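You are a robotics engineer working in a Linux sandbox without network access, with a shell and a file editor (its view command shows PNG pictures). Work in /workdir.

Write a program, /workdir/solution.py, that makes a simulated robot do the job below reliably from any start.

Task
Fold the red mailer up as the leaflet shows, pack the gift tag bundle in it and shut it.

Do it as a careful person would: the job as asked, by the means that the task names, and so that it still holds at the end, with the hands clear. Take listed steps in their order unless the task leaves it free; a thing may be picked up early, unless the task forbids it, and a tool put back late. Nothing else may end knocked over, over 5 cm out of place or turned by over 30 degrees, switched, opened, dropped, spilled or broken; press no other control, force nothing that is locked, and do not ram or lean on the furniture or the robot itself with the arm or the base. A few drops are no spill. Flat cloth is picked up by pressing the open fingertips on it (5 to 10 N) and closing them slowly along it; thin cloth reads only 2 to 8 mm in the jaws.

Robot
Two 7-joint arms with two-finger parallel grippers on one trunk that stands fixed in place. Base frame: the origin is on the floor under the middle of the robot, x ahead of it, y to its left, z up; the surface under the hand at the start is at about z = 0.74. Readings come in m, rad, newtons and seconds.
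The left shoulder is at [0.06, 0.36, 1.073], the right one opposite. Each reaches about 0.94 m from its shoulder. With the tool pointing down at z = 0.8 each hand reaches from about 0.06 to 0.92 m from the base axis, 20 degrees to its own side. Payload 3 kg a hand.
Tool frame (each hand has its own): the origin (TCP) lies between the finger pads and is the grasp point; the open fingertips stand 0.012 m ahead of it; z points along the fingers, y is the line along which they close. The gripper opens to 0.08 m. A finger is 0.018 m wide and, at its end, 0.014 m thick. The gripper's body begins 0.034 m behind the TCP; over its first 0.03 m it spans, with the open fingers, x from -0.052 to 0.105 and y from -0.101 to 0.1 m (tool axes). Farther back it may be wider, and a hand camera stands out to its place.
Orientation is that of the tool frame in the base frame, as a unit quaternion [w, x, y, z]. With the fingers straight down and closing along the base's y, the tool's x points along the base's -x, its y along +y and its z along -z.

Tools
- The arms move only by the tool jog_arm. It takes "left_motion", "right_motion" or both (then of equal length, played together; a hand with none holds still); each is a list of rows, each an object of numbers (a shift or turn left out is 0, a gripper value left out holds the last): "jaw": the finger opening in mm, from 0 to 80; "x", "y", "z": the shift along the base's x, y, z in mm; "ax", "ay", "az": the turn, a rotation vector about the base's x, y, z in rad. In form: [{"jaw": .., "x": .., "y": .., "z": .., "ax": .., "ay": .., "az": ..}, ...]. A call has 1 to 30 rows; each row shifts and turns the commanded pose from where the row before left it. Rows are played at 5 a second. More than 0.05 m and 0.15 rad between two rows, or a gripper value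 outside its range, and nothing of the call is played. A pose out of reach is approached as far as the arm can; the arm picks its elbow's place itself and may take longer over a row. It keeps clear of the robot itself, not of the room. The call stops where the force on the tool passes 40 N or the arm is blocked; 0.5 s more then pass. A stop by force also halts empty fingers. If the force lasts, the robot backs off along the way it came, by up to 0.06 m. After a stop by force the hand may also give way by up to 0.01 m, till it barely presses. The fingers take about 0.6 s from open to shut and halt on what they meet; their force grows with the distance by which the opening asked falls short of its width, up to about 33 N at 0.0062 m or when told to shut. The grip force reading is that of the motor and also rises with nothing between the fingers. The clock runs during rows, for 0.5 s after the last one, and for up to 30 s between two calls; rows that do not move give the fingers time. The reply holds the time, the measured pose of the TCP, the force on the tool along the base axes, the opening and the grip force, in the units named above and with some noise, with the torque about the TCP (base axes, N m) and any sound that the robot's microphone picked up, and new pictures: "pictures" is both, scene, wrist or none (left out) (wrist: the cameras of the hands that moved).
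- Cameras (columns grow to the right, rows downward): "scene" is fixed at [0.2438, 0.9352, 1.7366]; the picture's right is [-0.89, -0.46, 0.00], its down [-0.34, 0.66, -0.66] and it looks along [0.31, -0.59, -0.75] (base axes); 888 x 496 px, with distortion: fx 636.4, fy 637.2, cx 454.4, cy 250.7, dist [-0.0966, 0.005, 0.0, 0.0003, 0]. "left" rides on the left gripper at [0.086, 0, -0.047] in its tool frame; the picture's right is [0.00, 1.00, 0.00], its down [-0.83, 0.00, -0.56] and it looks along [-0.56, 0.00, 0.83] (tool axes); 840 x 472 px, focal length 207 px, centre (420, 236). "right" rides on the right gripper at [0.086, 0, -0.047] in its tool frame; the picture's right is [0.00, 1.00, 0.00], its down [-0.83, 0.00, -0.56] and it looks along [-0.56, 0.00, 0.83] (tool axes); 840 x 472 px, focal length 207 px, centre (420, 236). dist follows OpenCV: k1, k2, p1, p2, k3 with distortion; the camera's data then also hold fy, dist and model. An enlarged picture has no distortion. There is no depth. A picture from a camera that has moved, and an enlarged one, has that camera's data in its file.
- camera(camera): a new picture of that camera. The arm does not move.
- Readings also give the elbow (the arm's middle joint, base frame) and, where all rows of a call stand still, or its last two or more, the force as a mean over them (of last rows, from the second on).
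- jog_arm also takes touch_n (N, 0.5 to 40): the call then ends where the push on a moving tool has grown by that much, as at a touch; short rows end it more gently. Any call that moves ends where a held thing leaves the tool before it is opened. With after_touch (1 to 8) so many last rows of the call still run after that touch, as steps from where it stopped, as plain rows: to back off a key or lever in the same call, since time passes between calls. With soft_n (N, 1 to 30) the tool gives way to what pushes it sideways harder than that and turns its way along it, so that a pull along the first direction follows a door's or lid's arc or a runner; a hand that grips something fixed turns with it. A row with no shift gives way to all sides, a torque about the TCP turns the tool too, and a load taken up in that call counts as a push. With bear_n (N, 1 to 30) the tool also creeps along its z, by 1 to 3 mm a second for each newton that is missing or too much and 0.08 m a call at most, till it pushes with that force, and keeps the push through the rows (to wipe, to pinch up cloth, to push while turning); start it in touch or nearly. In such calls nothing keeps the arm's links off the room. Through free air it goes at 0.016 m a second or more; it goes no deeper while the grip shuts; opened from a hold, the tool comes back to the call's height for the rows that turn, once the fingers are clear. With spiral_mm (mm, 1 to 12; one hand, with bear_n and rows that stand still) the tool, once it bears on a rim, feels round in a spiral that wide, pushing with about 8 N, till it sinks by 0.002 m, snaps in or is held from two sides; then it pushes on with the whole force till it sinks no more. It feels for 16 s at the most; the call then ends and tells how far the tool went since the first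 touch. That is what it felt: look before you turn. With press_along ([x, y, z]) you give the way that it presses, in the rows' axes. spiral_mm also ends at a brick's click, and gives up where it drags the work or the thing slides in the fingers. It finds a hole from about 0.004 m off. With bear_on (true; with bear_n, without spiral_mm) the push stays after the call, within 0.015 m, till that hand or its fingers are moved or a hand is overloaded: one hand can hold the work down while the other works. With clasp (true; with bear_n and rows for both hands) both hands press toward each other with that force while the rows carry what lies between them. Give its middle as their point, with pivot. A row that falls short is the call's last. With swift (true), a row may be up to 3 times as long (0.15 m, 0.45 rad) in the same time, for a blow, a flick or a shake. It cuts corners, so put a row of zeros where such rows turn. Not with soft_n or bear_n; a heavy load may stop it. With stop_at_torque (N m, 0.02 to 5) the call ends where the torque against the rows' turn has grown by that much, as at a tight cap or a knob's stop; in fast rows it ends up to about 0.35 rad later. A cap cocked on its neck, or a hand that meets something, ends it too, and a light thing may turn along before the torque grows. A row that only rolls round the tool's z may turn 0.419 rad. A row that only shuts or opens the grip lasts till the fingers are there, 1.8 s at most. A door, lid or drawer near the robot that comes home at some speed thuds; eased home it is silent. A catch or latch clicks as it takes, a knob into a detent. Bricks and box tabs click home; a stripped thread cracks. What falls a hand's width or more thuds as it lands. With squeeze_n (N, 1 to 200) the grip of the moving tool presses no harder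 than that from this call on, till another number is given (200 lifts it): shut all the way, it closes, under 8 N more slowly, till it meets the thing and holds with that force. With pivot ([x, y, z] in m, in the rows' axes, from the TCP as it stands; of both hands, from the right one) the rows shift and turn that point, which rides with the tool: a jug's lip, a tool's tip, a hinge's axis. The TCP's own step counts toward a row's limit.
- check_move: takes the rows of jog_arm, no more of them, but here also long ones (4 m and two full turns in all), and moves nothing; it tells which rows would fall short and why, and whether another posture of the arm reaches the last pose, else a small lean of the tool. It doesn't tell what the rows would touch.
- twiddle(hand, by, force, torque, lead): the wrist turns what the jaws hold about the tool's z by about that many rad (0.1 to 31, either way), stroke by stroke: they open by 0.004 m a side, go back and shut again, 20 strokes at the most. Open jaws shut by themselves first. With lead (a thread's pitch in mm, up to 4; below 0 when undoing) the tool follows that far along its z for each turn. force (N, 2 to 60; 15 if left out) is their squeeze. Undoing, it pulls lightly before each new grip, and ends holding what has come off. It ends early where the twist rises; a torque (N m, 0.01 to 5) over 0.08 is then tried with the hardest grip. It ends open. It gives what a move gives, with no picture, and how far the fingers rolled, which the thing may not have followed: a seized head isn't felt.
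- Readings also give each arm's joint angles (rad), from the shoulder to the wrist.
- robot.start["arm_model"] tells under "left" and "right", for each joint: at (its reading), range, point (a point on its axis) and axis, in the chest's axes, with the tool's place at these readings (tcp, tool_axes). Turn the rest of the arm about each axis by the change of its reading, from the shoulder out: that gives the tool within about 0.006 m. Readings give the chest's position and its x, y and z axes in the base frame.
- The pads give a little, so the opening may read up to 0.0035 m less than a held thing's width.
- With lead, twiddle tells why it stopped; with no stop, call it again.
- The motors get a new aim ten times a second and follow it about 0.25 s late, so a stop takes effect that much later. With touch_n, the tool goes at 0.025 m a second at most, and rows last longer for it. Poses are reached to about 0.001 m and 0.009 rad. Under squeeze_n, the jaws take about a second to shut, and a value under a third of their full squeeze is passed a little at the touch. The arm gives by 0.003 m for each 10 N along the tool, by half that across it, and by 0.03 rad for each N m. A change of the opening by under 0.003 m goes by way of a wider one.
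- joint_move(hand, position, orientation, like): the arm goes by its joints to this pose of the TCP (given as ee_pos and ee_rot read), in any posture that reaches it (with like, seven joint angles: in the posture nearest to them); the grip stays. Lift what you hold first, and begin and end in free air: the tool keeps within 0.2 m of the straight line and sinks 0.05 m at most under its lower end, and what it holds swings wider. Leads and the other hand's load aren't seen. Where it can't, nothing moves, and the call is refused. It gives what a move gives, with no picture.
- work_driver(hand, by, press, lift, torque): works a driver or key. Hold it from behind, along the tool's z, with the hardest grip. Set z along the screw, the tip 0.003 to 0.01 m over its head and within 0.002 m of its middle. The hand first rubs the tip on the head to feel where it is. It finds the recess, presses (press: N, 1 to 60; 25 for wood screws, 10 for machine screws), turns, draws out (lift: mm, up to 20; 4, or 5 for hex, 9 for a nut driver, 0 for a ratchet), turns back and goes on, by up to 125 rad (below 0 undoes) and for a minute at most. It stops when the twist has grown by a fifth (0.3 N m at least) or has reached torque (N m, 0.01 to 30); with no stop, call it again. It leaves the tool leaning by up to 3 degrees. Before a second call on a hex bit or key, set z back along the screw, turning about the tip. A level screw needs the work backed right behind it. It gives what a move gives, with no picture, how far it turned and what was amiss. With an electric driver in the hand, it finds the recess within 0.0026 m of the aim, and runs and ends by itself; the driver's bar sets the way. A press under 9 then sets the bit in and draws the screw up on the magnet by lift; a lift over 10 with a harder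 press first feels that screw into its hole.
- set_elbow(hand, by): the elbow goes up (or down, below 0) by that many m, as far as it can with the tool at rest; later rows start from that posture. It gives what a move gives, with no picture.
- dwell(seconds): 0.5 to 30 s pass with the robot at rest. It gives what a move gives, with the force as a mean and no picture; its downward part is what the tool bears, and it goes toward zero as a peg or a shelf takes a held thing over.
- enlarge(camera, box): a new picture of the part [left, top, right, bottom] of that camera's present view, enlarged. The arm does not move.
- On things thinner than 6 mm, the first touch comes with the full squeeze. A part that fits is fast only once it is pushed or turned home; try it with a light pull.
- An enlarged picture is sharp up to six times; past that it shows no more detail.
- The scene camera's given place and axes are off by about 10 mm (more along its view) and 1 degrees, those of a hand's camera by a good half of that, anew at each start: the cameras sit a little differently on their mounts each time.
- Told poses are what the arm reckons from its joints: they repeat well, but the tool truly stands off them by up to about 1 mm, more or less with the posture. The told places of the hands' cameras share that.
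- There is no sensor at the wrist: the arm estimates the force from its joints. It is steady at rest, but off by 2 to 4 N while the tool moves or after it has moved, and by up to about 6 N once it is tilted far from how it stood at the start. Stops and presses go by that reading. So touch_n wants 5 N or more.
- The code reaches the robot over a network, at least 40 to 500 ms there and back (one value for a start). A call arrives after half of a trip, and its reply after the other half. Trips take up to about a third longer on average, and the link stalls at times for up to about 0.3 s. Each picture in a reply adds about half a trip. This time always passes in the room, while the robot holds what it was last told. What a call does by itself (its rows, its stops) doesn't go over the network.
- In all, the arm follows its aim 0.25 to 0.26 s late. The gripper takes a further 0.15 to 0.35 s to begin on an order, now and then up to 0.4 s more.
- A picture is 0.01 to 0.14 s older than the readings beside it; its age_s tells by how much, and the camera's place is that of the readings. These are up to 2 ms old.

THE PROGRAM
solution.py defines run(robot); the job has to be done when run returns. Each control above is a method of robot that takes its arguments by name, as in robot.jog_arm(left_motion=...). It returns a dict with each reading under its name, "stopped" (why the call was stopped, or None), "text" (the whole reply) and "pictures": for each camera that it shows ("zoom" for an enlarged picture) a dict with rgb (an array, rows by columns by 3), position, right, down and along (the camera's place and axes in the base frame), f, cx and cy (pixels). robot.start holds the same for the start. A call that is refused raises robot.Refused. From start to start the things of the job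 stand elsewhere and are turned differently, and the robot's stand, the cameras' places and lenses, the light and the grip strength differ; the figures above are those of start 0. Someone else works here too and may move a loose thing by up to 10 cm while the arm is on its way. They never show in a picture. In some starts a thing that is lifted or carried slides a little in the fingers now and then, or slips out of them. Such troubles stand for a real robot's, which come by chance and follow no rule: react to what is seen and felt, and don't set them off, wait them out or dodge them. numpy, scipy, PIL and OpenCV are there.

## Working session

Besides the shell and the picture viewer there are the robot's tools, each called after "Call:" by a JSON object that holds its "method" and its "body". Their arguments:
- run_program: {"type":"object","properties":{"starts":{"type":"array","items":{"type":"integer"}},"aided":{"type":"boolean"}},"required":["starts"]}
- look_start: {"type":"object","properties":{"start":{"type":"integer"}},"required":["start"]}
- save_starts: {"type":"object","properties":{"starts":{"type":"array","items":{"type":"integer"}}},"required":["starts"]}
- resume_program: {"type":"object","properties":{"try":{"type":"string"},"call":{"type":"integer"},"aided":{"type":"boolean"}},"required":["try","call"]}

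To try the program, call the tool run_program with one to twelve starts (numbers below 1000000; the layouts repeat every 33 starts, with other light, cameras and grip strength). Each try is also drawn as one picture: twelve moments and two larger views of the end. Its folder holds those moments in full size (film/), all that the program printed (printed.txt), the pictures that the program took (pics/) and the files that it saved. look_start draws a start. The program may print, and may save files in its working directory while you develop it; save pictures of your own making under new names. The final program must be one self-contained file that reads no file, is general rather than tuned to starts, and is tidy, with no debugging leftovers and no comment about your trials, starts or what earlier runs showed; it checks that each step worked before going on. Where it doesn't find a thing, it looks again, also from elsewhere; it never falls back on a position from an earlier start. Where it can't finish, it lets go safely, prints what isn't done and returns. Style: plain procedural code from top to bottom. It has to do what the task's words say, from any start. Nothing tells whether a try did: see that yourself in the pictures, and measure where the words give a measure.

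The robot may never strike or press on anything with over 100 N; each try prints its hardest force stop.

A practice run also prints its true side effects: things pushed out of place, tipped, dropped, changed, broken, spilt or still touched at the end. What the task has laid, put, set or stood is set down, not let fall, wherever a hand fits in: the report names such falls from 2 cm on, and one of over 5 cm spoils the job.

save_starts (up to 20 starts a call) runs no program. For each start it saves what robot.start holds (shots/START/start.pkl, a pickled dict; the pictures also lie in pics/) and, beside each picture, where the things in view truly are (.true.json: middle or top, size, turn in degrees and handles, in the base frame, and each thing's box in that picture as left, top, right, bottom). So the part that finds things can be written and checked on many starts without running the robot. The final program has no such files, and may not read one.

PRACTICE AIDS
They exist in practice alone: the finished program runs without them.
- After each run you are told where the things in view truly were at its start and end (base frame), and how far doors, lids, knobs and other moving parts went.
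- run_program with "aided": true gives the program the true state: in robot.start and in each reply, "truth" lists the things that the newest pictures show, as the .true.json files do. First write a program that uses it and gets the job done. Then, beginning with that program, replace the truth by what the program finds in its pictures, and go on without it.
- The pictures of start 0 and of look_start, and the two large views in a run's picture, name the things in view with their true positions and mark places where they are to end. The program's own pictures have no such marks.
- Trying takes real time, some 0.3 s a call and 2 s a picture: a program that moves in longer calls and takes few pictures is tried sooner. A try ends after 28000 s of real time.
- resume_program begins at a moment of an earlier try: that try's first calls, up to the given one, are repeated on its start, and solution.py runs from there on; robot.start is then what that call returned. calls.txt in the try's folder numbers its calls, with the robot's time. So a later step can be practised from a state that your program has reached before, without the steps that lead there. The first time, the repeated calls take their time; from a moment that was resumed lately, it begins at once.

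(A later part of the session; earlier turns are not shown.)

```bash
cd /workdir && wc -l src/*.py && cat src/a_core.py
```

```text
  196 src/a_core.py
  222 src/b_sight.py
  361 src/c_steps.py
  186 src/d_job.py
  965 total
"""Fold a roll-end mailer, pack the gift tag bundle in it and shut it.

Lengths are in mm and angles in degrees; heights count from the mat.  A pose on the mat is
(x, y, yaw).  Mailer axes: u runs along the front wall, v from the front wall to the lid.
"""
import itertools
import re

import cv2
import numpy as np
from scipy.optimize import least_squares
from scipy.spatial.transform import Rotation

MAT = 740.0                      # height of the mat in the base frame
HANDS = ('left', 'right')
SHOULDER = {'left': np.array([60, 360]), 'right': np.array([60, -360])}
REACH = 765                      # from a shoulder, along the mat, with the fingers straight down
REST = {'left': (610, 520, 135), 'right': (630, -330, -135)}
POSTURE = {'left': (-0.28, 0.18, 0, 2.1, 0, 0.86, -1.06), 'right': (0.05, 0.18, 0, 2.1, 0, 0.86, -0.73)}   # joints at REST, elbow up
NOSE = (-9, 0, 12)               # fingertip edge away from the hand camera (tool frame)
HEEL = (9, 0, 12)                # fingertip edge on the camera's side
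TIP = (0, 0, 12)
TCP = (0, 0, 0)

aim = {}                         # commanded (position, rotation) of each hand
now = {}                         # newest readings
heard = []                       # sounds picked up since the list was last cleared


class Unfinished(Exception):
    """The job cannot go on; the text says what is not done."""


class Blocked(Exception):
    """A move or a grip did not go as planned; the step has to be looked at again."""


# ---------------------------------------------------------------- moving

def turn(axis, degrees):
    return Rotation.from_euler(axis, degrees, degrees=True).as_matrix()


def wrap(degrees):
    return (degrees + 180) % 360 - 180


def place(pose, point):
    """A point given in the axes of a pose on the mat, in the base frame."""
    return np.array([pose[0], pose[1], MAT]) + turn('z', pose[2]) @ np.array(point, float)


def way(pose, point, az, lean=0, spot=TIP, jaw=None):
    """Waypoint that puts a spot of the tool on a point.

    The fingers point down with the camera toward az; lean tips the wrist toward the camera.
    """
    rot = turn('z', pose[2] + az) @ turn('y', lean) @ np.diag([1.0, -1, -1])
    return place(pose, point) - rot @ np.array(spot, float), rot, jaw


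def measured(hand):
    w, x, y, z = now[hand + '_ee_rot']
    return np.array(now[hand + '_ee_pos']) * 1000, Rotation.from_quat([x, y, z, w]).as_matrix()


def note(reply):
    now.update(reply)
    for sounds in re.findall(r'^heard:(.*)', reply['text'], re.MULTILINE):
        heard.extend(sound.strip() for sound in sounds.split(','))


def turn_between(start, end):
    return Rotation.from_matrix(end[1] @ start[1].T).as_rotvec()


def row_between(start, end):
    row = dict(zip(('x', 'y', 'z', 'ax', 'ay', 'az'), map(float, [*(end[0] - start[0]), *turn_between(start, end)])))
    return row if end[2] is None else dict(row, jaw=float(end[2]))


def move(robot, ways, step=45, spin=0.14, tries=3, **options):
    """Run one or both hands through their waypoints, by at most step mm and spin rad a row.

    A stop that has not pushed the hands off their course was only a knock, and the move goes on.
    """
    stations = {hand: [aim[hand]] for hand in ways}
    for goals in zip(*ways.values()):
        legs = [(path, path[-1], goal) for path, goal in zip(stations.values(), goals)]
        size = max(max(np.linalg.norm(end[0] - start[0]) / step, np.linalg.norm(turn_between(start, end)) / spin) for _, start, end in legs)
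        for share in np.linspace(0, 1, int(size - 1e-6) + 2)[1:]:
            for path, start, end in legs:
                path.append((start[0] + share * (end[0] - start[0]),
                             Rotation.from_rotvec(share * turn_between(start, end)).as_matrix() @ start[1], end[2]))
    for first in range(0, min(map(len, stations.values())) - 1, 30):
        parts = {hand: path[first:first + 31] for hand, path in stations.items()}
        note(robot.jog_arm(**{hand + '_motion': list(map(row_between, part, part[1:])) for hand, part in parts.items()}, **options))
        if now['stopped']:
            row = re.search(r'row (\d+)', now['stopped'])
            rest = {hand: path[first + (int(row[1]) if row else 1):] for hand, path in stations.items()}
            rest = {hand: rest.get(hand) or [shifted(hand, 0)] * min(map(len, rest.values())) for hand in HANDS}
            aim.update({hand: measured(hand) for hand in HANDS})
            on_course = step <= 12 and not options and all(np.linalg.norm(aim[hand][0] - rest[hand][0][0]) < step + 14 for hand in HANDS)
            if not tries or not (on_course or 'left the tool' in now['stopped']):
                raise Blocked
            return move(robot, rest, step / 2, spin, tries - 1)
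    aim.update({hand: path[-1][:2] for hand, path in stations.items()})
    if any(np.linalg.norm((measured(hand)[0] - aim[hand][0]) * (1, 1, 0.4)) > 15 for hand in ways):
        raise Blocked


def shifted(hand, shift, jaw=None):
    return aim[hand][0] + shift, aim[hand][1], jaw


def raised(hand, height):
    """The hand's present pose, lifted until the TCP is at least that high."""
    return shifted(hand, [0, 0, max(0.0, MAT + height - aim[hand][0][2])])


def bear_down(hand, depth, touch=None):
    """Waypoint that pushes on from a touch by depth, about 2 N for each mm, without skidding outward."""
    position, rot = (touch or aim[hand])[:2]
    inward = SHOULDER[hand] - position[:2]
    return position + depth * np.array([*(0.3 * inward / np.linalg.norm(inward)), -1]), rot, None


def swing(hand, goal):
    """Waypoints to a goal that turn the hand through the side its last joint can reach."""
    middle = 100 if hand == 'left' else -100
    start = aim[hand]
    headings = [middle + wrap(np.degrees(np.arctan2(-rot[0, 1], rot[1, 1])) + 180 - middle) for rot in (start[1], goal[1])]
    tilts = [Rotation.from_matrix(turn('z', -az) @ rot) for az, rot in zip(headings, (start[1], goal[1]))]
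    bend = (tilts[1] * tilts[0].inv()).as_rotvec()
    return [(start[0] + t * (goal[0] - start[0]),
             turn('z', headings[0] + t * (headings[1] - headings[0])) @ (Rotation.from_rotvec(t * bend) * tilts[0]).as_matrix(),
             goal[2]) for t in (1 / 3, 2 / 3, 1)]


def travel(robot, goals, height=225):
    """Up, across and turned, to above a waypoint for each hand."""
    if any(aim[hand][0][2] < MAT + height - 1 for hand in goals):
        move(robot, {hand: [shifted(hand, [0, 0, 4]), shifted(hand, [0, 0, 12]), raised(hand, height)] for hand in goals})
    aim.update({hand: measured(hand) for hand in goals if np.linalg.norm(measured(hand)[0] - aim[hand][0]) > 1.5})
    move(robot, {hand: swing(hand, (np.array([*goal[0][:2], max(goal[0][2], MAT + height)]), goal[1], goal[2]))
                 for hand, goal in goals.items()})


def park(robot, *hands):
    """Take the hands up and aside, open, and undo the drift of their elbows."""
    goals = {hand: way(REST[hand], (0, 0, 220), 0, jaw=80) for hand in hands}
    goals = {hand: goal for hand, goal in goals.items() if np.linalg.norm(goal[0] - aim[hand][0]) > 5}
    if goals:
        travel(robot, goals)
    for hand in hands:
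        if abs(np.subtract(now[hand + '_joint angles'], POSTURE[hand])).max() > 0.2:
            note(robot.joint_move(hand=hand, position=now[hand + '_ee_pos'], orientation=now[hand + '_ee_rot'], like=POSTURE[hand]))
            aim[hand] = measured(hand)


def let_go(robot, hand):
    move(robot, {hand: [shifted(hand, 0, 25)] * 3 + [shifted(hand, [0, 0, 40], 40)]})


def back_out(robot):
    """After a blocked move: open what may hold something, and draw the hands back the way their fingers point."""
    aim.update({hand: measured(hand) for hand in HANDS})
    for hand in sorted(HANDS, key=lambda hand: -now[hand + '_width']):
        try:
            if now[hand + '_width'] > 0.0007:
                move(robot, {hand: [shifted(hand, 0, 70)] * 4}, squeeze_n=200)
            move(robot, {hand: [shifted(hand, -50 * aim[hand][1][:, 2])]}, step=10)
        except Blocked:
            aim[hand] = measured(hand)


def attempt(robot, step, *details):
    """Do one step and take the hands aside; False if it was blocked."""
    try:
        step(robot, *details)
        park(robot, *HANDS)
        return True
    except Blocked:
        back_out(robot)
        park(robot, *HANDS)
        return False


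def until(done, count, fault):
    """Rounds of a loop that repeats a step, count times at most, until it has worked."""
    for _ in range(count):
        if done():
            return
        yield
    if not done():
        raise Unfinished(fault)
```

```bash
cd /workdir && cat src/c_steps.py
```

```text
# ---------------------------------------------------------------- shifting the mailer

def apart(pose, other):
    """How far the mailer's rim has to go from one pose to another."""
    return np.hypot(pose[0] - other[0], pose[1] - other[1]) + 2.8 * abs(wrap(pose[2] - other[2]))


def cage(pose, corner, leans, gap, heights=(0, 0)):
    """Waypoints that put the shut fingertips in opposite corners between an ear and a side wall."""
    ways = {}
    for hand, side, lean, height in zip(HANDS, (1, -1), leans, heights):
        sole = np.array([(x, y) for x in (0, 0 if lean else 18) for y in (-13.5, 13.5)]) @ turn('z', pose[2])[:2, :2]
        outward = side * np.array(corner)
        point = outward * (np.array([133.5, 51.5]) + gap - (outward * sole).min(0))
        ways[hand] = way(pose, (*point, height), 180 - pose[2], lean, HEEL, 0)
    return ways


def cage_in_reach(pose, corner, leans):
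    tips = [point[0][:2] for point in cage(pose, corner, leans, 6).values()]
    across = (tips[0][1] - tips[1][1]) / np.linalg.norm(tips[0] - tips[1])
    return across > 0.26 and all(345 < np.linalg.norm(tip - SHOULDER[hand]) < REACH + 3.2 * lean and (not lean or tip[0] > 650)
                                 for hand, tip, lean in zip(HANDS, tips, leans))


def plan_stroke(box, goal, edge):
    """The corners, leans and course of the stroke that brings the blank nearest to a goal."""
    need = wrap(goal[2] - box[2])
    middle = (np.clip(610, edge + 110, edge + 155), goal[1])
    courses = [[box, (*middle, box[2] + twist / 2), (*middle, box[2] + twist), (*goal[:2], box[2] + twist)][:3 + (twist == need)]
               for twist in (need, 0.75 * need, 0.5 * need, 0.25 * need, 0)]
    if abs(need) < 12:
        courses.append([box, (*goal[:2], box[2] + need)])
    strokes = []
    for course, corner, leans in itertools.product(courses, itertools.product((1, -1), repeat=2), ((0, 0), (24, 0), (0, 24))):
        poses = [box] + [pose for start, end in zip(course, course[1:]) for pose in np.linspace(start, end, int(apart(start, end) // 30) + 2)[1:]]
        poses = list(itertools.takewhile(lambda pose: cage_in_reach(pose, corner, leans), poses))
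        if len(poses) > 1:
            left = apart(poses[-1], (*middle, goal[2])) + apart(poses[-1], goal) + 5 * abs(wrap(poses[-1][2] - goal[2]))
            strokes.append((left + max(leans) + len(poses), corner, leans, poses))
    if not strokes:
        raise Unfinished('the blank lies out of reach')
    return min(strokes, key=lambda stroke: stroke[0])[1:]


def slide_blank(robot, corner, leans, poses, edge):
    """Slide the flat blank through poses, caged between two fingertips that skim the mat."""
    box = poses[0]

    def go(pose, gap, *levels, step):
        stations = [cage(pose, corner, leans, gap, level * np.ones(2)) for level in levels]
        move(robot, {hand: [station[hand] for station in stations] for hand in HANDS}, step=step)
        return np.array([(measured(hand)[0] + measured(hand)[1] @ HEEL)[2] - MAT for hand in HANDS])
    start = cage(box, corner, leans, 12)
    travel(robot, start, 150)
    go(box, 12, 30, 6, step=45)
    floor = go(box, 12, -1.5, step=1.2)
    if max(floor) > 1.5:
        raise Blocked
    floor = np.where([start[hand][0][0] < edge + 15 for hand in HANDS], 0.1, floor)
    level = floor + 1.5
    for pose, gap in [(box, gap) for gap in (12, 9, 5)] + [(pose, 1.5) for pose in poses]:
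        height = go(pose, gap, level, step=6) - floor
        level = level + 0.7 - height + 0.3 * (height < 0.15)
    go(poses[-1], 6, 6, step=6)


def pinch_front_wall(robot, hand, box, u, az, lean=0):
    height = 37 if lean else 44          # upright fingers stay above a packed bundle

    def at(z, jaw, v=-54):
        return way(box, (u, v, z), az, lean, TCP, jaw)
    travel(robot, {hand: at(0, 50, -75)})
    move(robot, {hand: [at(120, 50, -70), at(90, 50, -62), at(height, 50, -60), at(height, 25), at(height, 12)]}, step=25)
    move(robot, {hand: [at(height, 0)]})
    if now[hand + '_grip_force'] < 10 or not 0.0007 < now[hand + '_width'] < 0.004:
        raise Blocked


def release_front_wall(robot, hand):
    """Open an upright pinch; a wall that clings to a pad resists a dip, and is stripped off by a deeper one."""
    move(robot, {hand: [shifted(hand, 0, 20)] + [shifted(hand, 0, 30)] * 2 + [shifted(hand, [0, 0, -6])] * 2})
    for _ in range(3):
        if now[hand + '_wrist_force'][2] < 8:
            break
        move(robot, {hand: [shifted(hand, [0, 0, -4], jaw) for jaw in (30, 8, 8, 8, 30, 30, 30)]})


def carry(robot, box, goal, edge):
    """Slide the mailer to a goal by its front wall, turning it where it has room."""
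    twist = wrap(goal[2] - box[2])
    room = min(max(edge + 135, goal[0]), 680), min(goal[1], 180)
    course = [box, (*room, box[2] + 0.1 * twist), (*room, box[2] + 0.85 * twist)] if abs(twist) > 20 else [box]
    course.append((*goal[:2], box[2] + twist))
    poses = [pose for start, end in zip(course, course[1:]) for pose in np.linspace(start, end, int(apart(start, end) // 50) + 2)[1:]]
    pinch_front_wall(robot, 'right', box, -33, 0)
    move(robot, {'right': [way(pose, (-33, -54, 45), 0, spot=TCP) for pose in poses] + [way(poses[-1], (-33, -54, 44), 0, spot=TCP)]}, step=20)
    release_front_wall(robot, 'right')


# ---------------------------------------------------------------- folding

def press(robot, hand, box, point, az, lean, depth):
    """Set the open fingertips on the mailer's floor and push on."""
    def at(z):
        return way(box, (*point, z), az, lean, HEEL, 80)
    travel(robot, {hand: at(0)}, 150)
    move(robot, {hand: [at(40), at(10)]})
    move(robot, {hand: [at(4), at(1), bear_down(hand, depth, at(1))]}, step=3)


def raise_front_wall(robot, box):
    """The wall overhangs the table: hook it from below and bend it well past upright."""
    def at(v, z, lean=18):
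        return way(box, (30, v, z), -90, lean, NOSE, 0)

    def on(angle, radius=38):
        return at(-53.5 - radius * np.cos(np.radians(angle)), 0.8 + radius * np.sin(np.radians(angle)), 18 + max(0, angle - 60) / 15)
    press(robot, 'left', box, (-25, 20), 90, 24, 7)
    travel(robot, {'right': at(-118, 0)}, 100)
    move(robot, {'right': [at(-118, -24), at(-106, -24)]}, step=25)
    move(robot, {'right': [at(-101, -24), at(-96, -8), at(-91, 8), at(-86, 19), *map(on, (55, 70, 90, 115, 140))]}, step=6)
    move(robot, {'right': [on(150), on(156)] + [on(162)] * 15}, step=3)
    move(robot, {'right': [on(140), on(120), on(100, 39), on(80, 41), at(-85, 45), at(-110, 70)]}, step=12)


def raise_back_wall(robot, box):
    """The lid overhangs the table: plough under it, climb down to the wall and bend that."""
    def at(v, z, lean):
        return way(box, (-42, v, z), 90 - 10 * np.clip((v - 100) / 130, 0, 1), lean, NOSE, 0)

    def on(angle, radius, lean, hinge=53.5):
        return at(hinge + radius * np.cos(np.radians(angle)), 0.8 + radius * np.sin(np.radians(angle)), lean)

    def fence(v, z, lean=24):
        return way(box, (0, v, z), -90, lean, HEEL)
    press(robot, 'right', box, (0, -19), -90, 29, 10)
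    travel(robot, {'left': at(272, 0, 45)}, 100)
    move(robot, {'left': [at(272, 20, 45), at(272, -8, 45), at(258, -8, 45)]}, step=25)
    move(robot, {'left': [at(250, -8, 45), at(246, 4, 45), at(244, 25, 45)]}, step=4)
    move(robot, {'left': [*(on(angle, 191 - angle / 12, 45) for angle in range(15, 76, 10)), on(90, 184, 47),
                          on(88, 115, 47), at(78, 100, 32), at(88, 46, 32),
                          on(65, 47, 39), on(80, 47, 38), on(100, 46, 37), on(122, 45, 36), on(138, 44, 33)]}, step=12)
    move(robot, {'right': [shifted('right', [0, 0, 5]), fence(-25, 15, 29), fence(-46, 44, 26), fence(-52, 60), fence(-102, 60)]}, step=12)
    move(robot, {'right': [fence(-102, 8), fence(-82, 6)]}, step=20)
    move(robot, {'left': [on(150, 44, 26, 51)] + [on(158, 44, 26, 51)] * 20}, step=3)
    move(robot, {'left': [on(140, 44, 30, 51), on(120, 45, 33, 51), on(100, 45, 36, 51), on(80, 46, 38, 51),
                          at(95, 48, 38), at(140, 60, 38)]}, step=12)
    move(robot, {'right': [fence(-110, 12)]})


def mirrored(box, side, point, az, lean, spot=TIP, jaw=None):
    """Waypoint for the mailer's right side (1) or, mirrored, for its left side (-1)."""
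    return way(box, (side * point[0], *point[1:]), az if side > 0 else 180 - az, lean, (spot[0], side * spot[1], spot[2]), jaw)


def hands_for(side):
    """The hand that works on a side of the mailer, and the one that holds."""
    return ('right', 'left') if side > 0 else ('left', 'right')


def fold_ears(robot, box, side):
    """Push the front and the back ear of a side in over the floor, well past square."""
    hand, holder = hands_for(side)

    def front(u, v):
        return mirrored(box, side, (u, v, 30), 0, 30, (-9, -40, 12), 80)

    def back(u, v, az, lean=25, z=26):
        return mirrored(box, side, (u, v, z), az, lean, (0, 47, 12), 80)
    pinch_front_wall(robot, holder, box, -59 * side, 90 + 90 * side, 33)
    travel(robot, {hand: front(112, -95)})
    move(robot, {hand: [front(112, -95)]})
    move(robot, {hand: [front(112, -62), front(108, -42), front(95, -30), front(80, -22), front(64, -25), front(54, -33), front(50, -41)]}, step=10)
    move(robot, {hand: [front(54, -30), front(66, -20), front(95, -20), front(140, -20),
                        back(165, 30, -40), back(165, 92, -45, 30), back(120, 92, -45, 30)]}, step=30)
    move(robot, {hand: [back(122, 70, -45, 28), back(121, 50, -58), back(112, 30, -76), back(97, 20, -80), back(80, 18, -80, 24),
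                        back(63, 24, -78, 22), back(57, 29, -78, 22)]}, step=10)
    move(robot, {hand: [back(63, 22, -78, 22), back(80, 17, -78, 23), back(110, 13, -78, 23), back(150, 0, -60, 23), back(160, 0, -60, 23, 70)]}, step=20)
    let_go(robot, holder)


def rock_mailer(robot, box, side):
    """Tip the mailer over a side crease and back, which leaves that side flap standing off the mat."""
    holder = hands_for(side)[1]
    grip, crease = aim[holder], place(box, (85.85 * side, 0, 0.8))

    def rocked(angle):
        rot = turn('z', box[2]) @ turn('y', side * angle) @ turn('z', -box[2])
        return crease + rot @ (grip[0] - crease) - [0, 0, angle / 12], rot @ grip[1], None
    move(robot, {holder: [rocked(angle) for angle in (7, 15, 25, 35, 45, 55, 62, 62, 62, 62, 45, 30, 15, 2)]}, step=20)
    move(robot, {holder: [(*grip, 12)] * 5})
    move(robot, {holder: [(*grip, 0)] * 2})


def right_back_wall(robot, box, side):
    """Draw the lid forward: a back wall that leans away lifts its ear into the side wall's fold."""
    hand = hands_for(side)[0]

    def at(v, z):
        return mirrored(box, side, (55, v, z), 0, 40, jaw=80)
    travel(robot, {hand: at(108, 225)})
    move(robot, {hand: [at(108, 172)]})
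    move(robot, {hand: [at(-5, 172)] * 4 + [at(65, 172), at(65, 230)]}, step=12)


def roll_side_wall(robot, box, side, curled):
    """Swing the side flap up, then over the ears and down inside; a curled flap needs a tighter arc."""
    hand = hands_for(side)[0]

    def at(u, z, az=0, lean=30, jaw=0):
        return mirrored(box, side, (u, -12, z), az, lean, (0, jaw / 2 + 7, 12), jaw)
    if curled:
        rise = [at(140, 18), at(118, 24), at(104, 38), at(97, 52, -15, 30, 20), at(92, 64, -25, 30, 46), at(81, 70, -35, 28, 46)]
    else:
        rise = [at(178, 20), at(168, 38), at(154, 56), at(137, 71), at(118, 79, -15, 30, 20), at(97, 80, -25, 30, 46), at(81, 77, -35, 28, 46)]
    travel(robot, {hand: at(260, 18)}, 120)
    move(robot, {hand: [at(225, 18), at(195, 18)]}, step=30)
    move(robot, {hand: rise + [at(66, 70, -55, 22, 46), at(55, 61, -75, 14, 46), *(at(u, z, -90, 5, 46) for u, z in ((50, 54), (48, 42), (48, 34)))]}, step=8)
    for jaw, z in ((35, 32), (35, 24), (32, 17), (27, 12), (20, 13), (13, 14), (0, 15)):
        move(robot, {hand: [mirrored(box, side, (min(83.6, 88 - jaw / 2), -12, z), -90, 0, jaw=jaw)] * 2}, step=4)
    if now[hand + '_width'] < 0.0045:
        raise Blocked


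def lock_side_wall(robot, box, side):
    """Press the ridge down with the palm, the wall between the pads, until both tabs click."""
    hand = hands_for(side)[0]

    def astride(z, jaw):
        return mirrored(box, side, (83.6, -12, z), -90, 0, jaw=jaw)
    for depth in (3, 6, 9, 12) + (3, 6, 9, 12, 15, 18) * 2:
        if depth == 3:
            move(robot, {hand: [astride(15, 0)] * 2 + [astride(15, 9)] * 3}, squeeze_n=200)
        move(robot, {hand: [(*bear_down(hand, depth, astride(8, 9))[:2], 9)] * 2}, step=4, squeeze_n=200)
        if heard.count('click') < 2:
            move(robot, {hand: [shifted(hand, 0, 0)] * 2}, squeeze_n=8)
        if heard.count('click') >= 2:
            break
    move(robot, {hand: [astride(8, 60)] * 4 + [astride(100, 60)]}, squeeze_n=200)


def close_side(robot, box, side, standing, first):
    holder = hands_for(side)[1]
    pinch_front_wall(robot, holder, box, -59 * side, 90 + 90 * side, 33)
    if standing < 15:
        rock_mailer(robot, box, side)
        box = (*place(box, (2 * side, 0, 0))[:2], box[2])
    move(robot, {holder: [bear_down(holder, 3)]}, step=4)
    if first:
        right_back_wall(robot, box, side)
    roll_side_wall(robot, box, side, standing > 35)
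    move(robot, {holder: [bear_down(holder, -3)]})
    lock_side_wall(robot, box, side)
    let_go(robot, holder)


def fold_wing(robot, box, side):
    """Swing a lid wing round with one fingertip, then squeeze it flat so that it stays square."""
    hand, holder = hands_for(side)

    def at(u, v, z=102, jaw=80):
        return mirrored(box, side, (u, v, z), 0, 62, (0, jaw / 2, 12), jaw)

    def on(angle):
        return at(80 + 29 * np.cos(np.radians(angle)), 57 - 29 * np.sin(np.radians(angle)))
    pinch_front_wall(robot, holder, box, -33 * side, 90 + 90 * side)
    travel(robot, {hand: at(165, 88, 170)})
    move(robot, {hand: [at(165, 88), at(110, 88)]}, step=25)
    move(robot, {hand: [on(angle) for angle in range(0, 141, 20)]}, step=7)
    for jaw, v in ((58, 44), (36, 48), (18, 53), (0, 60)):
        move(robot, {hand: [shifted(hand, 0, jaw)] * 3})
        move(robot, {hand: [at(55, v, jaw=jaw)]})
    move(robot, {hand: [at(55, 60, jaw=0)] * 5})
    doubled = 0.003 < now[hand + '_width'] < 0.009
    move(robot, {hand: [at(55, 44, jaw=30)] * 2 + [at(60, 20, jaw=70)] * 2})
    move(robot, {hand: [at(80, 2), at(115, 0), at(165, 0)]}, step=14)
    release_front_wall(robot, holder)
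    if not doubled:
        raise Blocked


def shut_lid(robot, box):
    """Lower the lid, bend the tuck flap over the front wall, lift it in behind that and press."""
    def front(v, z, lean=30):
        return way(box, (0, v, z), -90, lean, NOSE, 80)

    def back(v, z, lean, spot=NOSE):
        return way(box, (0, v, z), 90, lean, spot, 80)

    def on(angle):
        return back(53.5 - 37 * np.cos(np.radians(angle)), 51.6 + 37 * np.sin(np.radians(angle)), 26 + angle / 4.5)

    def hinge(lean, depth):
        return bear_down('left', depth, back(49, 52, lean, (6, 0, 12)))
    travel(robot, {'left': back(110, 0, 47), 'right': front(-135, 0, 40)})
    move(robot, {'left': [back(110, 88, 47), back(90, 88, 47), back(75, 88, 47)],
                 'right': [front(-135, 42, 40), front(-70, 42, 40), front(-56, 42, 40)]}, step=20)
    move(robot, {'left': [on(angle) for angle in (95, 80, 65, 50, 38)]}, step=5)
    move(robot, {'right': [front(-135, 42, 40), front(-135, 80)]})
    move(robot, {'left': [on(angle) for angle in (25, 12, 8)]}, step=4)
    move(robot, {'right': [front(-78, 90), front(-78, 58)]}, step=20)
    move(robot, {'left': [shifted('left', [0, 0, 12]), hinge(38, -12), hinge(38, 0)]}, step=10)
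    move(robot, {'left': [hinge(38, 7)]}, step=3)
    move(robot, {'right': [front(-78, 48), front(-76, 38), front(-71, 31), front(-63, 30), front(-58, 40), front(-56, 51), front(-54, 62),
                           front(-51, 72), front(-47, 79)]}, step=4)
    move(robot, {'right': [front(-44, 77), front(-44, 77), front(-46, 66)]}, step=3)
    move(robot, {'left': [hinge(30, 10), hinge(21, 10)]}, step=3, spin=0.07)
    move(robot, {'right': [front(-48, 61), front(-56, 62), front(-66, 64)]}, step=4)
    move(robot, {'left': [hinge(21, 0), hinge(24, -10), back(90, 110, 30)], 'right': [front(-66, 70), front(-66, 85), front(-66, 105)]}, step=15)
    press_lid(robot, box)


def press_lid(robot, box):
    def at(z):
        return way(box, (0, -42, z), -90, 20, HEEL, 80)
    travel(robot, {'right': at(0)}, 110)
    move(robot, {'right': [at(90), at(56)]}, step=5)
    move(robot, {'right': [at(50)] + [at(47)] * 10 + [at(60)]}, step=3)


# ---------------------------------------------------------------- the bundle

def draw_bundle_in(robot, bundle):
    """Draw a far bundle toward the shoulder with the fingertips on its top."""
    inward = SHOULDER['right'] - bundle[:2]
    pose = (*bundle[:2], np.degrees(np.arctan2(inward[1], inward[0])))

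    def at(along, z):
        return way(pose, (along, 0, z), 0, 33, HEEL, 0)
    travel(robot, {'right': at(5, 0)}, 90)
    move(robot, {'right': [at(5, 32)]}, step=20)
    move(robot, {'right': [at(5, 21), at(6, 18)]}, step=3)
    move(robot, {'right': [at(np.linalg.norm(inward) - REACH + 50, 19)]}, step=6)


def over_bundle(bundle, z, jaw=None):
    return way(bundle, (0, 0, z), 180, 4, jaw=jaw)


def move_bundle(robot, bundle, edge, route, height, floor):
    """Take the bundle across its width, carry it along a route at a height and set it down."""
    travel(robot, {'right': over_bundle(bundle, 0, 80)}, 120)
    seen = find_bundle(photograph(robot), edge, bundle, 40)
    if seen is None:
        raise Blocked
    seen[2] = bundle[2] + wrap(2 * (seen[2] - bundle[2])) / 2
    move(robot, {'right': [over_bundle(seen, 34)]}, step=25)
    move(robot, {'right': [over_bundle(seen, 9)]}, step=5, touch_n=12)
    move(robot, {'right': [over_bundle(seen, 9, 55)] * 2 + [over_bundle(seen, 9, 0)] * 2}, squeeze_n=20)
    for pose in route:
        if not 0.044 < now['right_width'] < 0.053:
            raise Blocked
        travel(robot, {'right': over_bundle(pose, 0)}, height)
    move(robot, {'right': [over_bundle(pose, floor + 20)]}, step=20)
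    move(robot, {'right': [over_bundle(pose, floor + 9)]}, step=4, touch_n=12)
    move(robot, {'right': [shifted('right', [0, 0, 0], 66)] * 3}, squeeze_n=200)
    move(robot, {'right': [over_bundle(pose, 110)]})
    travel(robot, {'right': over_bundle(route[0], 0)}, 120)
```

```bash
cd /workdir && cat src/d_job.py
```

```text
# ---------------------------------------------------------------- looking

def photograph(robot):
    note(robot.camera(camera='right'))
    return make_view(now['pictures']['right'])


def look(robot, target, height, az):
    """Picture of the mat round a target, with the right hand's camera standing toward az of it."""
    spot = np.array(target[:2]) + (0.38 * height - 86) * turn('z', az)[:2, 0] - SHOULDER['right']
    spot = SHOULDER['right'] + spot * min(1, 710 / np.linalg.norm(spot))
    travel(robot, {'right': way((*spot, 0), (0, 0, height - 47), az, spot=TCP, jaw=80)})
    return photograph(robot)


def survey(robot):
    """Find the blank and the table's edge, and true up the camera on the blank from several sides."""
    for target in ((660, 0), (700, 150), (600, -100)):
        views = [look(robot, target, 420, 180)]
        pose = search_mailer(views[0], {}, np.array(target), range(-180, 180, 6))
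        views += [look(robot, pose, 300, -90), look(robot, (target[0] - 100, pose[1]), 400, 0), look(robot, pose, 275, -60)]
        mount[:] = 0
        pose, _, share = fit_mailer(views, pose, {}, calibrate=True)
        edge = find_table_edge(views[2])
        if share > 0.8 and edge:
            return dict(pose=pose, folds={}, fixed={}), edge
    raise Unfinished('the blank or the edge of the table was not found; nothing is done')


def observe(robot, mailer, *outcomes, from_behind=False):
    """Measure the mailer's pose and folds; outcomes are the folds that the last step may have left."""
    pose = mailer['pose']
    for height, aside in ((300, 0), (300, 0), (420, 40), (300, -40), (420, -60), (300, 20)):
        views = [look(robot, pose, height, -110 + wrap(2 * (pose[2] + 110)) / 2 + aside)]
        if from_behind:
            views.append(look(robot, place(pose, (-15, 25, 0)), 275, pose[2] + 130))
        fits = []
        for outcome in (*outcomes, {}):
            folds = {**mailer['folds'], **outcome, **mailer['fixed']}
            rough = search_mailer(views[0], folds, np.array(pose[:2]), pose[2] + np.arange(-120, 121, 6))
            fit = fit_mailer(views, rough, folds, [name for name in folds if name not in mailer['fixed']])
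            fits.append((sum(mismatch(view, *fit[:2]) for view in views), *fit))
        _, found, folds, share = min(fits, key=lambda fit: fit[0])
        if share > 0.6 and apart(found, pose) < 90:
            mailer.update(pose=found, folds=folds)
            return park(robot, 'right')
        if share > 0.4:
            pose = found
    raise Unfinished('the mailer could not be made out')


def locate_bundle(robot, edge, about):
    """Look for the bundle where it should be, then over the whole mat."""
    for target, height, az, radius in ((about, 300, 180, 170), ((edge + 260, -100), 420, 180, 330), ((edge + 220, -200), 420, -90, 330),
                                       ((edge + 220, 150), 420, -90, 350)):
        bundle = find_bundle(look(robot, target, height, az), edge, target, radius)
        if bundle is not None:
            return bundle
    raise Unfinished('the gift tag bundle was not found')


def fetch_bundle(robot, edge, bundle, route, height, floor):
    """Move the bundle, drawing it into reach first if need be, and see where it lies then."""
    if np.linalg.norm(bundle[:2] - SHOULDER['right']) > REACH:
        attempt(robot, draw_bundle_in, bundle)
        return locate_bundle(robot, edge, bundle)
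    moved = attempt(robot, move_bundle, bundle, edge, route, height, floor)
    return locate_bundle(robot, edge, route[-1] if moved else bundle)


# ---------------------------------------------------------------- the job

def station(name, edge):
    """Where the mailer has to lie for a step, so that both arms have room and reach."""
    return {'front': (edge + 59, 335 - edge / 2, -90), 'back': (edge + 100, np.interp(edge, (350, 450, 550), (295, 145, 80)), 24),
            'sides': (np.clip(640, edge + 130, edge + 252), 15, -90), 'lid': (edge + 165, 15, 0)}[name]


def lies_at(mailer, goal, along_x=8, along_y=22, twist=5):
    pose = mailer['pose']
    return abs(pose[0] - goal[0]) < along_x and abs(pose[1] - goal[1]) < along_y and abs(wrap(pose[2] - goal[2])) < twist


def fold(mailer, name):
    return mailer['folds'].get(name, 0)


def carry_to(robot, mailer, goal, edge, *limits):
    for _ in until(lambda: lies_at(mailer, goal, *limits), 3, 'the mailer could not be shifted'):
        if attempt(robot, carry, mailer['pose'], goal, edge):
            mailer['pose'] = goal
        observe(robot, mailer)


def clear_bundle(robot, mailer, edge):
    """Set the bundle aside if it lies where the blank has to turn; returns where it is."""
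    corners = np.vstack(panel_corners(mailer['pose'], {}))
    aside = np.array([edge + 60, min(-245, corners[corners[:, 0] < edge + 150, 1].min(initial=0) - 60), 0])
    bundle = locate_bundle(robot, edge, (edge + 280, mailer['pose'][1] - 230))
    for _ in until(lambda: bundle[0] < aside[0] + 30 and bundle[1] < aside[1] + 20, 5, 'the bundle could not be moved out of the way'):
        bundle = fetch_bundle(robot, edge, bundle, [aside], 45, 0)
    return bundle


def fold_up(robot, mailer, edge):
    """Leaflet steps 2 to 5: front and back wall, the four ears, one side wall, the other."""
    goal = station('front', edge)
    for _ in until(lambda: fold(mailer, 'front') > 65, 3, 'the front wall is not up'):
        for _ in until(lambda: lies_at(mailer, goal) or fold(mailer, 'front') > 10, 7, 'the blank could not be slid to the edge'):
            stroke = plan_stroke(mailer['pose'], goal, edge)
            if attempt(robot, slide_blank, *stroke, edge):
                mailer['pose'] = stroke[2][-1]
            observe(robot, mailer)
        attempt(robot, raise_front_wall, mailer['pose'])
        observe(robot, mailer, {'front': 80}, {'front': 40})
    for _ in until(lambda: fold(mailer, 'back') > 68, 3, 'the back wall is not up'):
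        carry_to(robot, mailer, station('back', edge), edge)
        attempt(robot, raise_back_wall, mailer['pose'])
        observe(robot, mailer, {'back': 80, 'lid': 0, 'flap': 0}, {'back': 40, 'lid': 0, 'flap': 0})
    goal = station('sides', edge)
    for side in (1, -1):
        front, back = ('front ear', side), ('back ear', side)
        for _ in until(lambda: min(fold(mailer, front), fold(mailer, back)) > 45, 3, 'the ears are not folded in'):
            carry_to(robot, mailer, goal, edge, 18, 25, 8)
            attempt(robot, fold_ears, mailer['pose'], side)
            observe(robot, mailer, {front: 70, back: 70}, {front: 70}, {back: 70})
    for side in (-1, 1):
        wall = [(name, side) for name in ('outer', 'ridge', 'inner')]
        heard.clear()
        for _ in until(lambda: wall[0] in mailer['fixed'], 3, 'a side wall is not locked'):
            carry_to(robot, mailer, goal, edge, 18, 25, 8)
            attempt(robot, close_side, mailer['pose'], side, fold(mailer, wall[0]), side < 0)
            if heard.count('click') >= 2:
                mailer['fixed'].update(dict.fromkeys([*wall, ('front ear', side), ('back ear', side), 'front'], 90))
            observe(robot, mailer, *(dict.fromkeys(wall, angle) for angle in (90, 45)), {wall[0]: 25})


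def pack(robot, mailer, edge, bundle):
    def inside():
        u, v = (bundle[:2] - mailer['pose'][:2]) @ turn('z', mailer['pose'][2])[:2, :2]
        room = np.array([72, 49.5]) - abs(turn('z', bundle[2] - mailer['pose'][2])[:2, :2]) @ (40.5, 24.5)
        return abs(u) < room[0] and abs(v) < room[1]
    bundle = locate_bundle(robot, edge, bundle)
    for _ in until(inside, 5, 'the gift tag bundle is not in the mailer'):
        box = mailer['pose']
        route = [(*place(box, point)[:2], box[2] + 90) for point in ((260, -30, 0), (0, 3, 0))]
        bundle = fetch_bundle(robot, edge, bundle, route, 84, 1.6)
        observe(robot, mailer)


def shut(robot, mailer, edge):
    """Leaflet steps 6 and 7: the wings, then the lid with its tuck flap."""
    for side in (1, -1):
        wing = ('wing', side)
        for _ in until(lambda: wing in mailer['fixed'], 3, 'a wing of the lid is not folded'):
            carry_to(robot, mailer, station('sides', edge), edge, 18, 35, 8)
            if attempt(robot, fold_wing, mailer['pose'], side):
                mailer['fixed'][wing] = 97
            observe(robot, mailer, {wing: 60})
    for _ in until(lambda: fold(mailer, 'lid') > 85 and fold(mailer, 'flap') > 65, 4, 'the lid is not shut'):
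        carry_to(robot, mailer, station('lid', edge), edge, 30, 40, 12)
        attempt(robot, shut_lid, mailer['pose'])
        observe(robot, mailer, *({'back': 90, 'lid': lid, 'flap': flap} for lid, flap in ((90, 90), (85, 40), (72, 95), (50, 60), (25, 25))),
                from_behind=True)


def run(robot):
    note(robot.start)
    aim.update({hand: measured(hand) for hand in HANDS})
    left = ['folding', 'packing', 'shutting']
    try:
        park(robot, 'left')
        mailer, edge = survey(robot)
        bundle = clear_bundle(robot, mailer, edge)
        observe(robot, mailer)
        fold_up(robot, mailer, edge)
        left.pop(0)
        pack(robot, mailer, edge, bundle)
        left.pop(0)
        shut(robot, mailer, edge)
        print('The mailer is folded, packed and shut.')
    except (Unfinished, Blocked, robot.Refused) as fault:
        back_out(robot)
        print(f"Not done: {', '.join(left)} ({str(fault) or 'an arm was blocked'}).")
```

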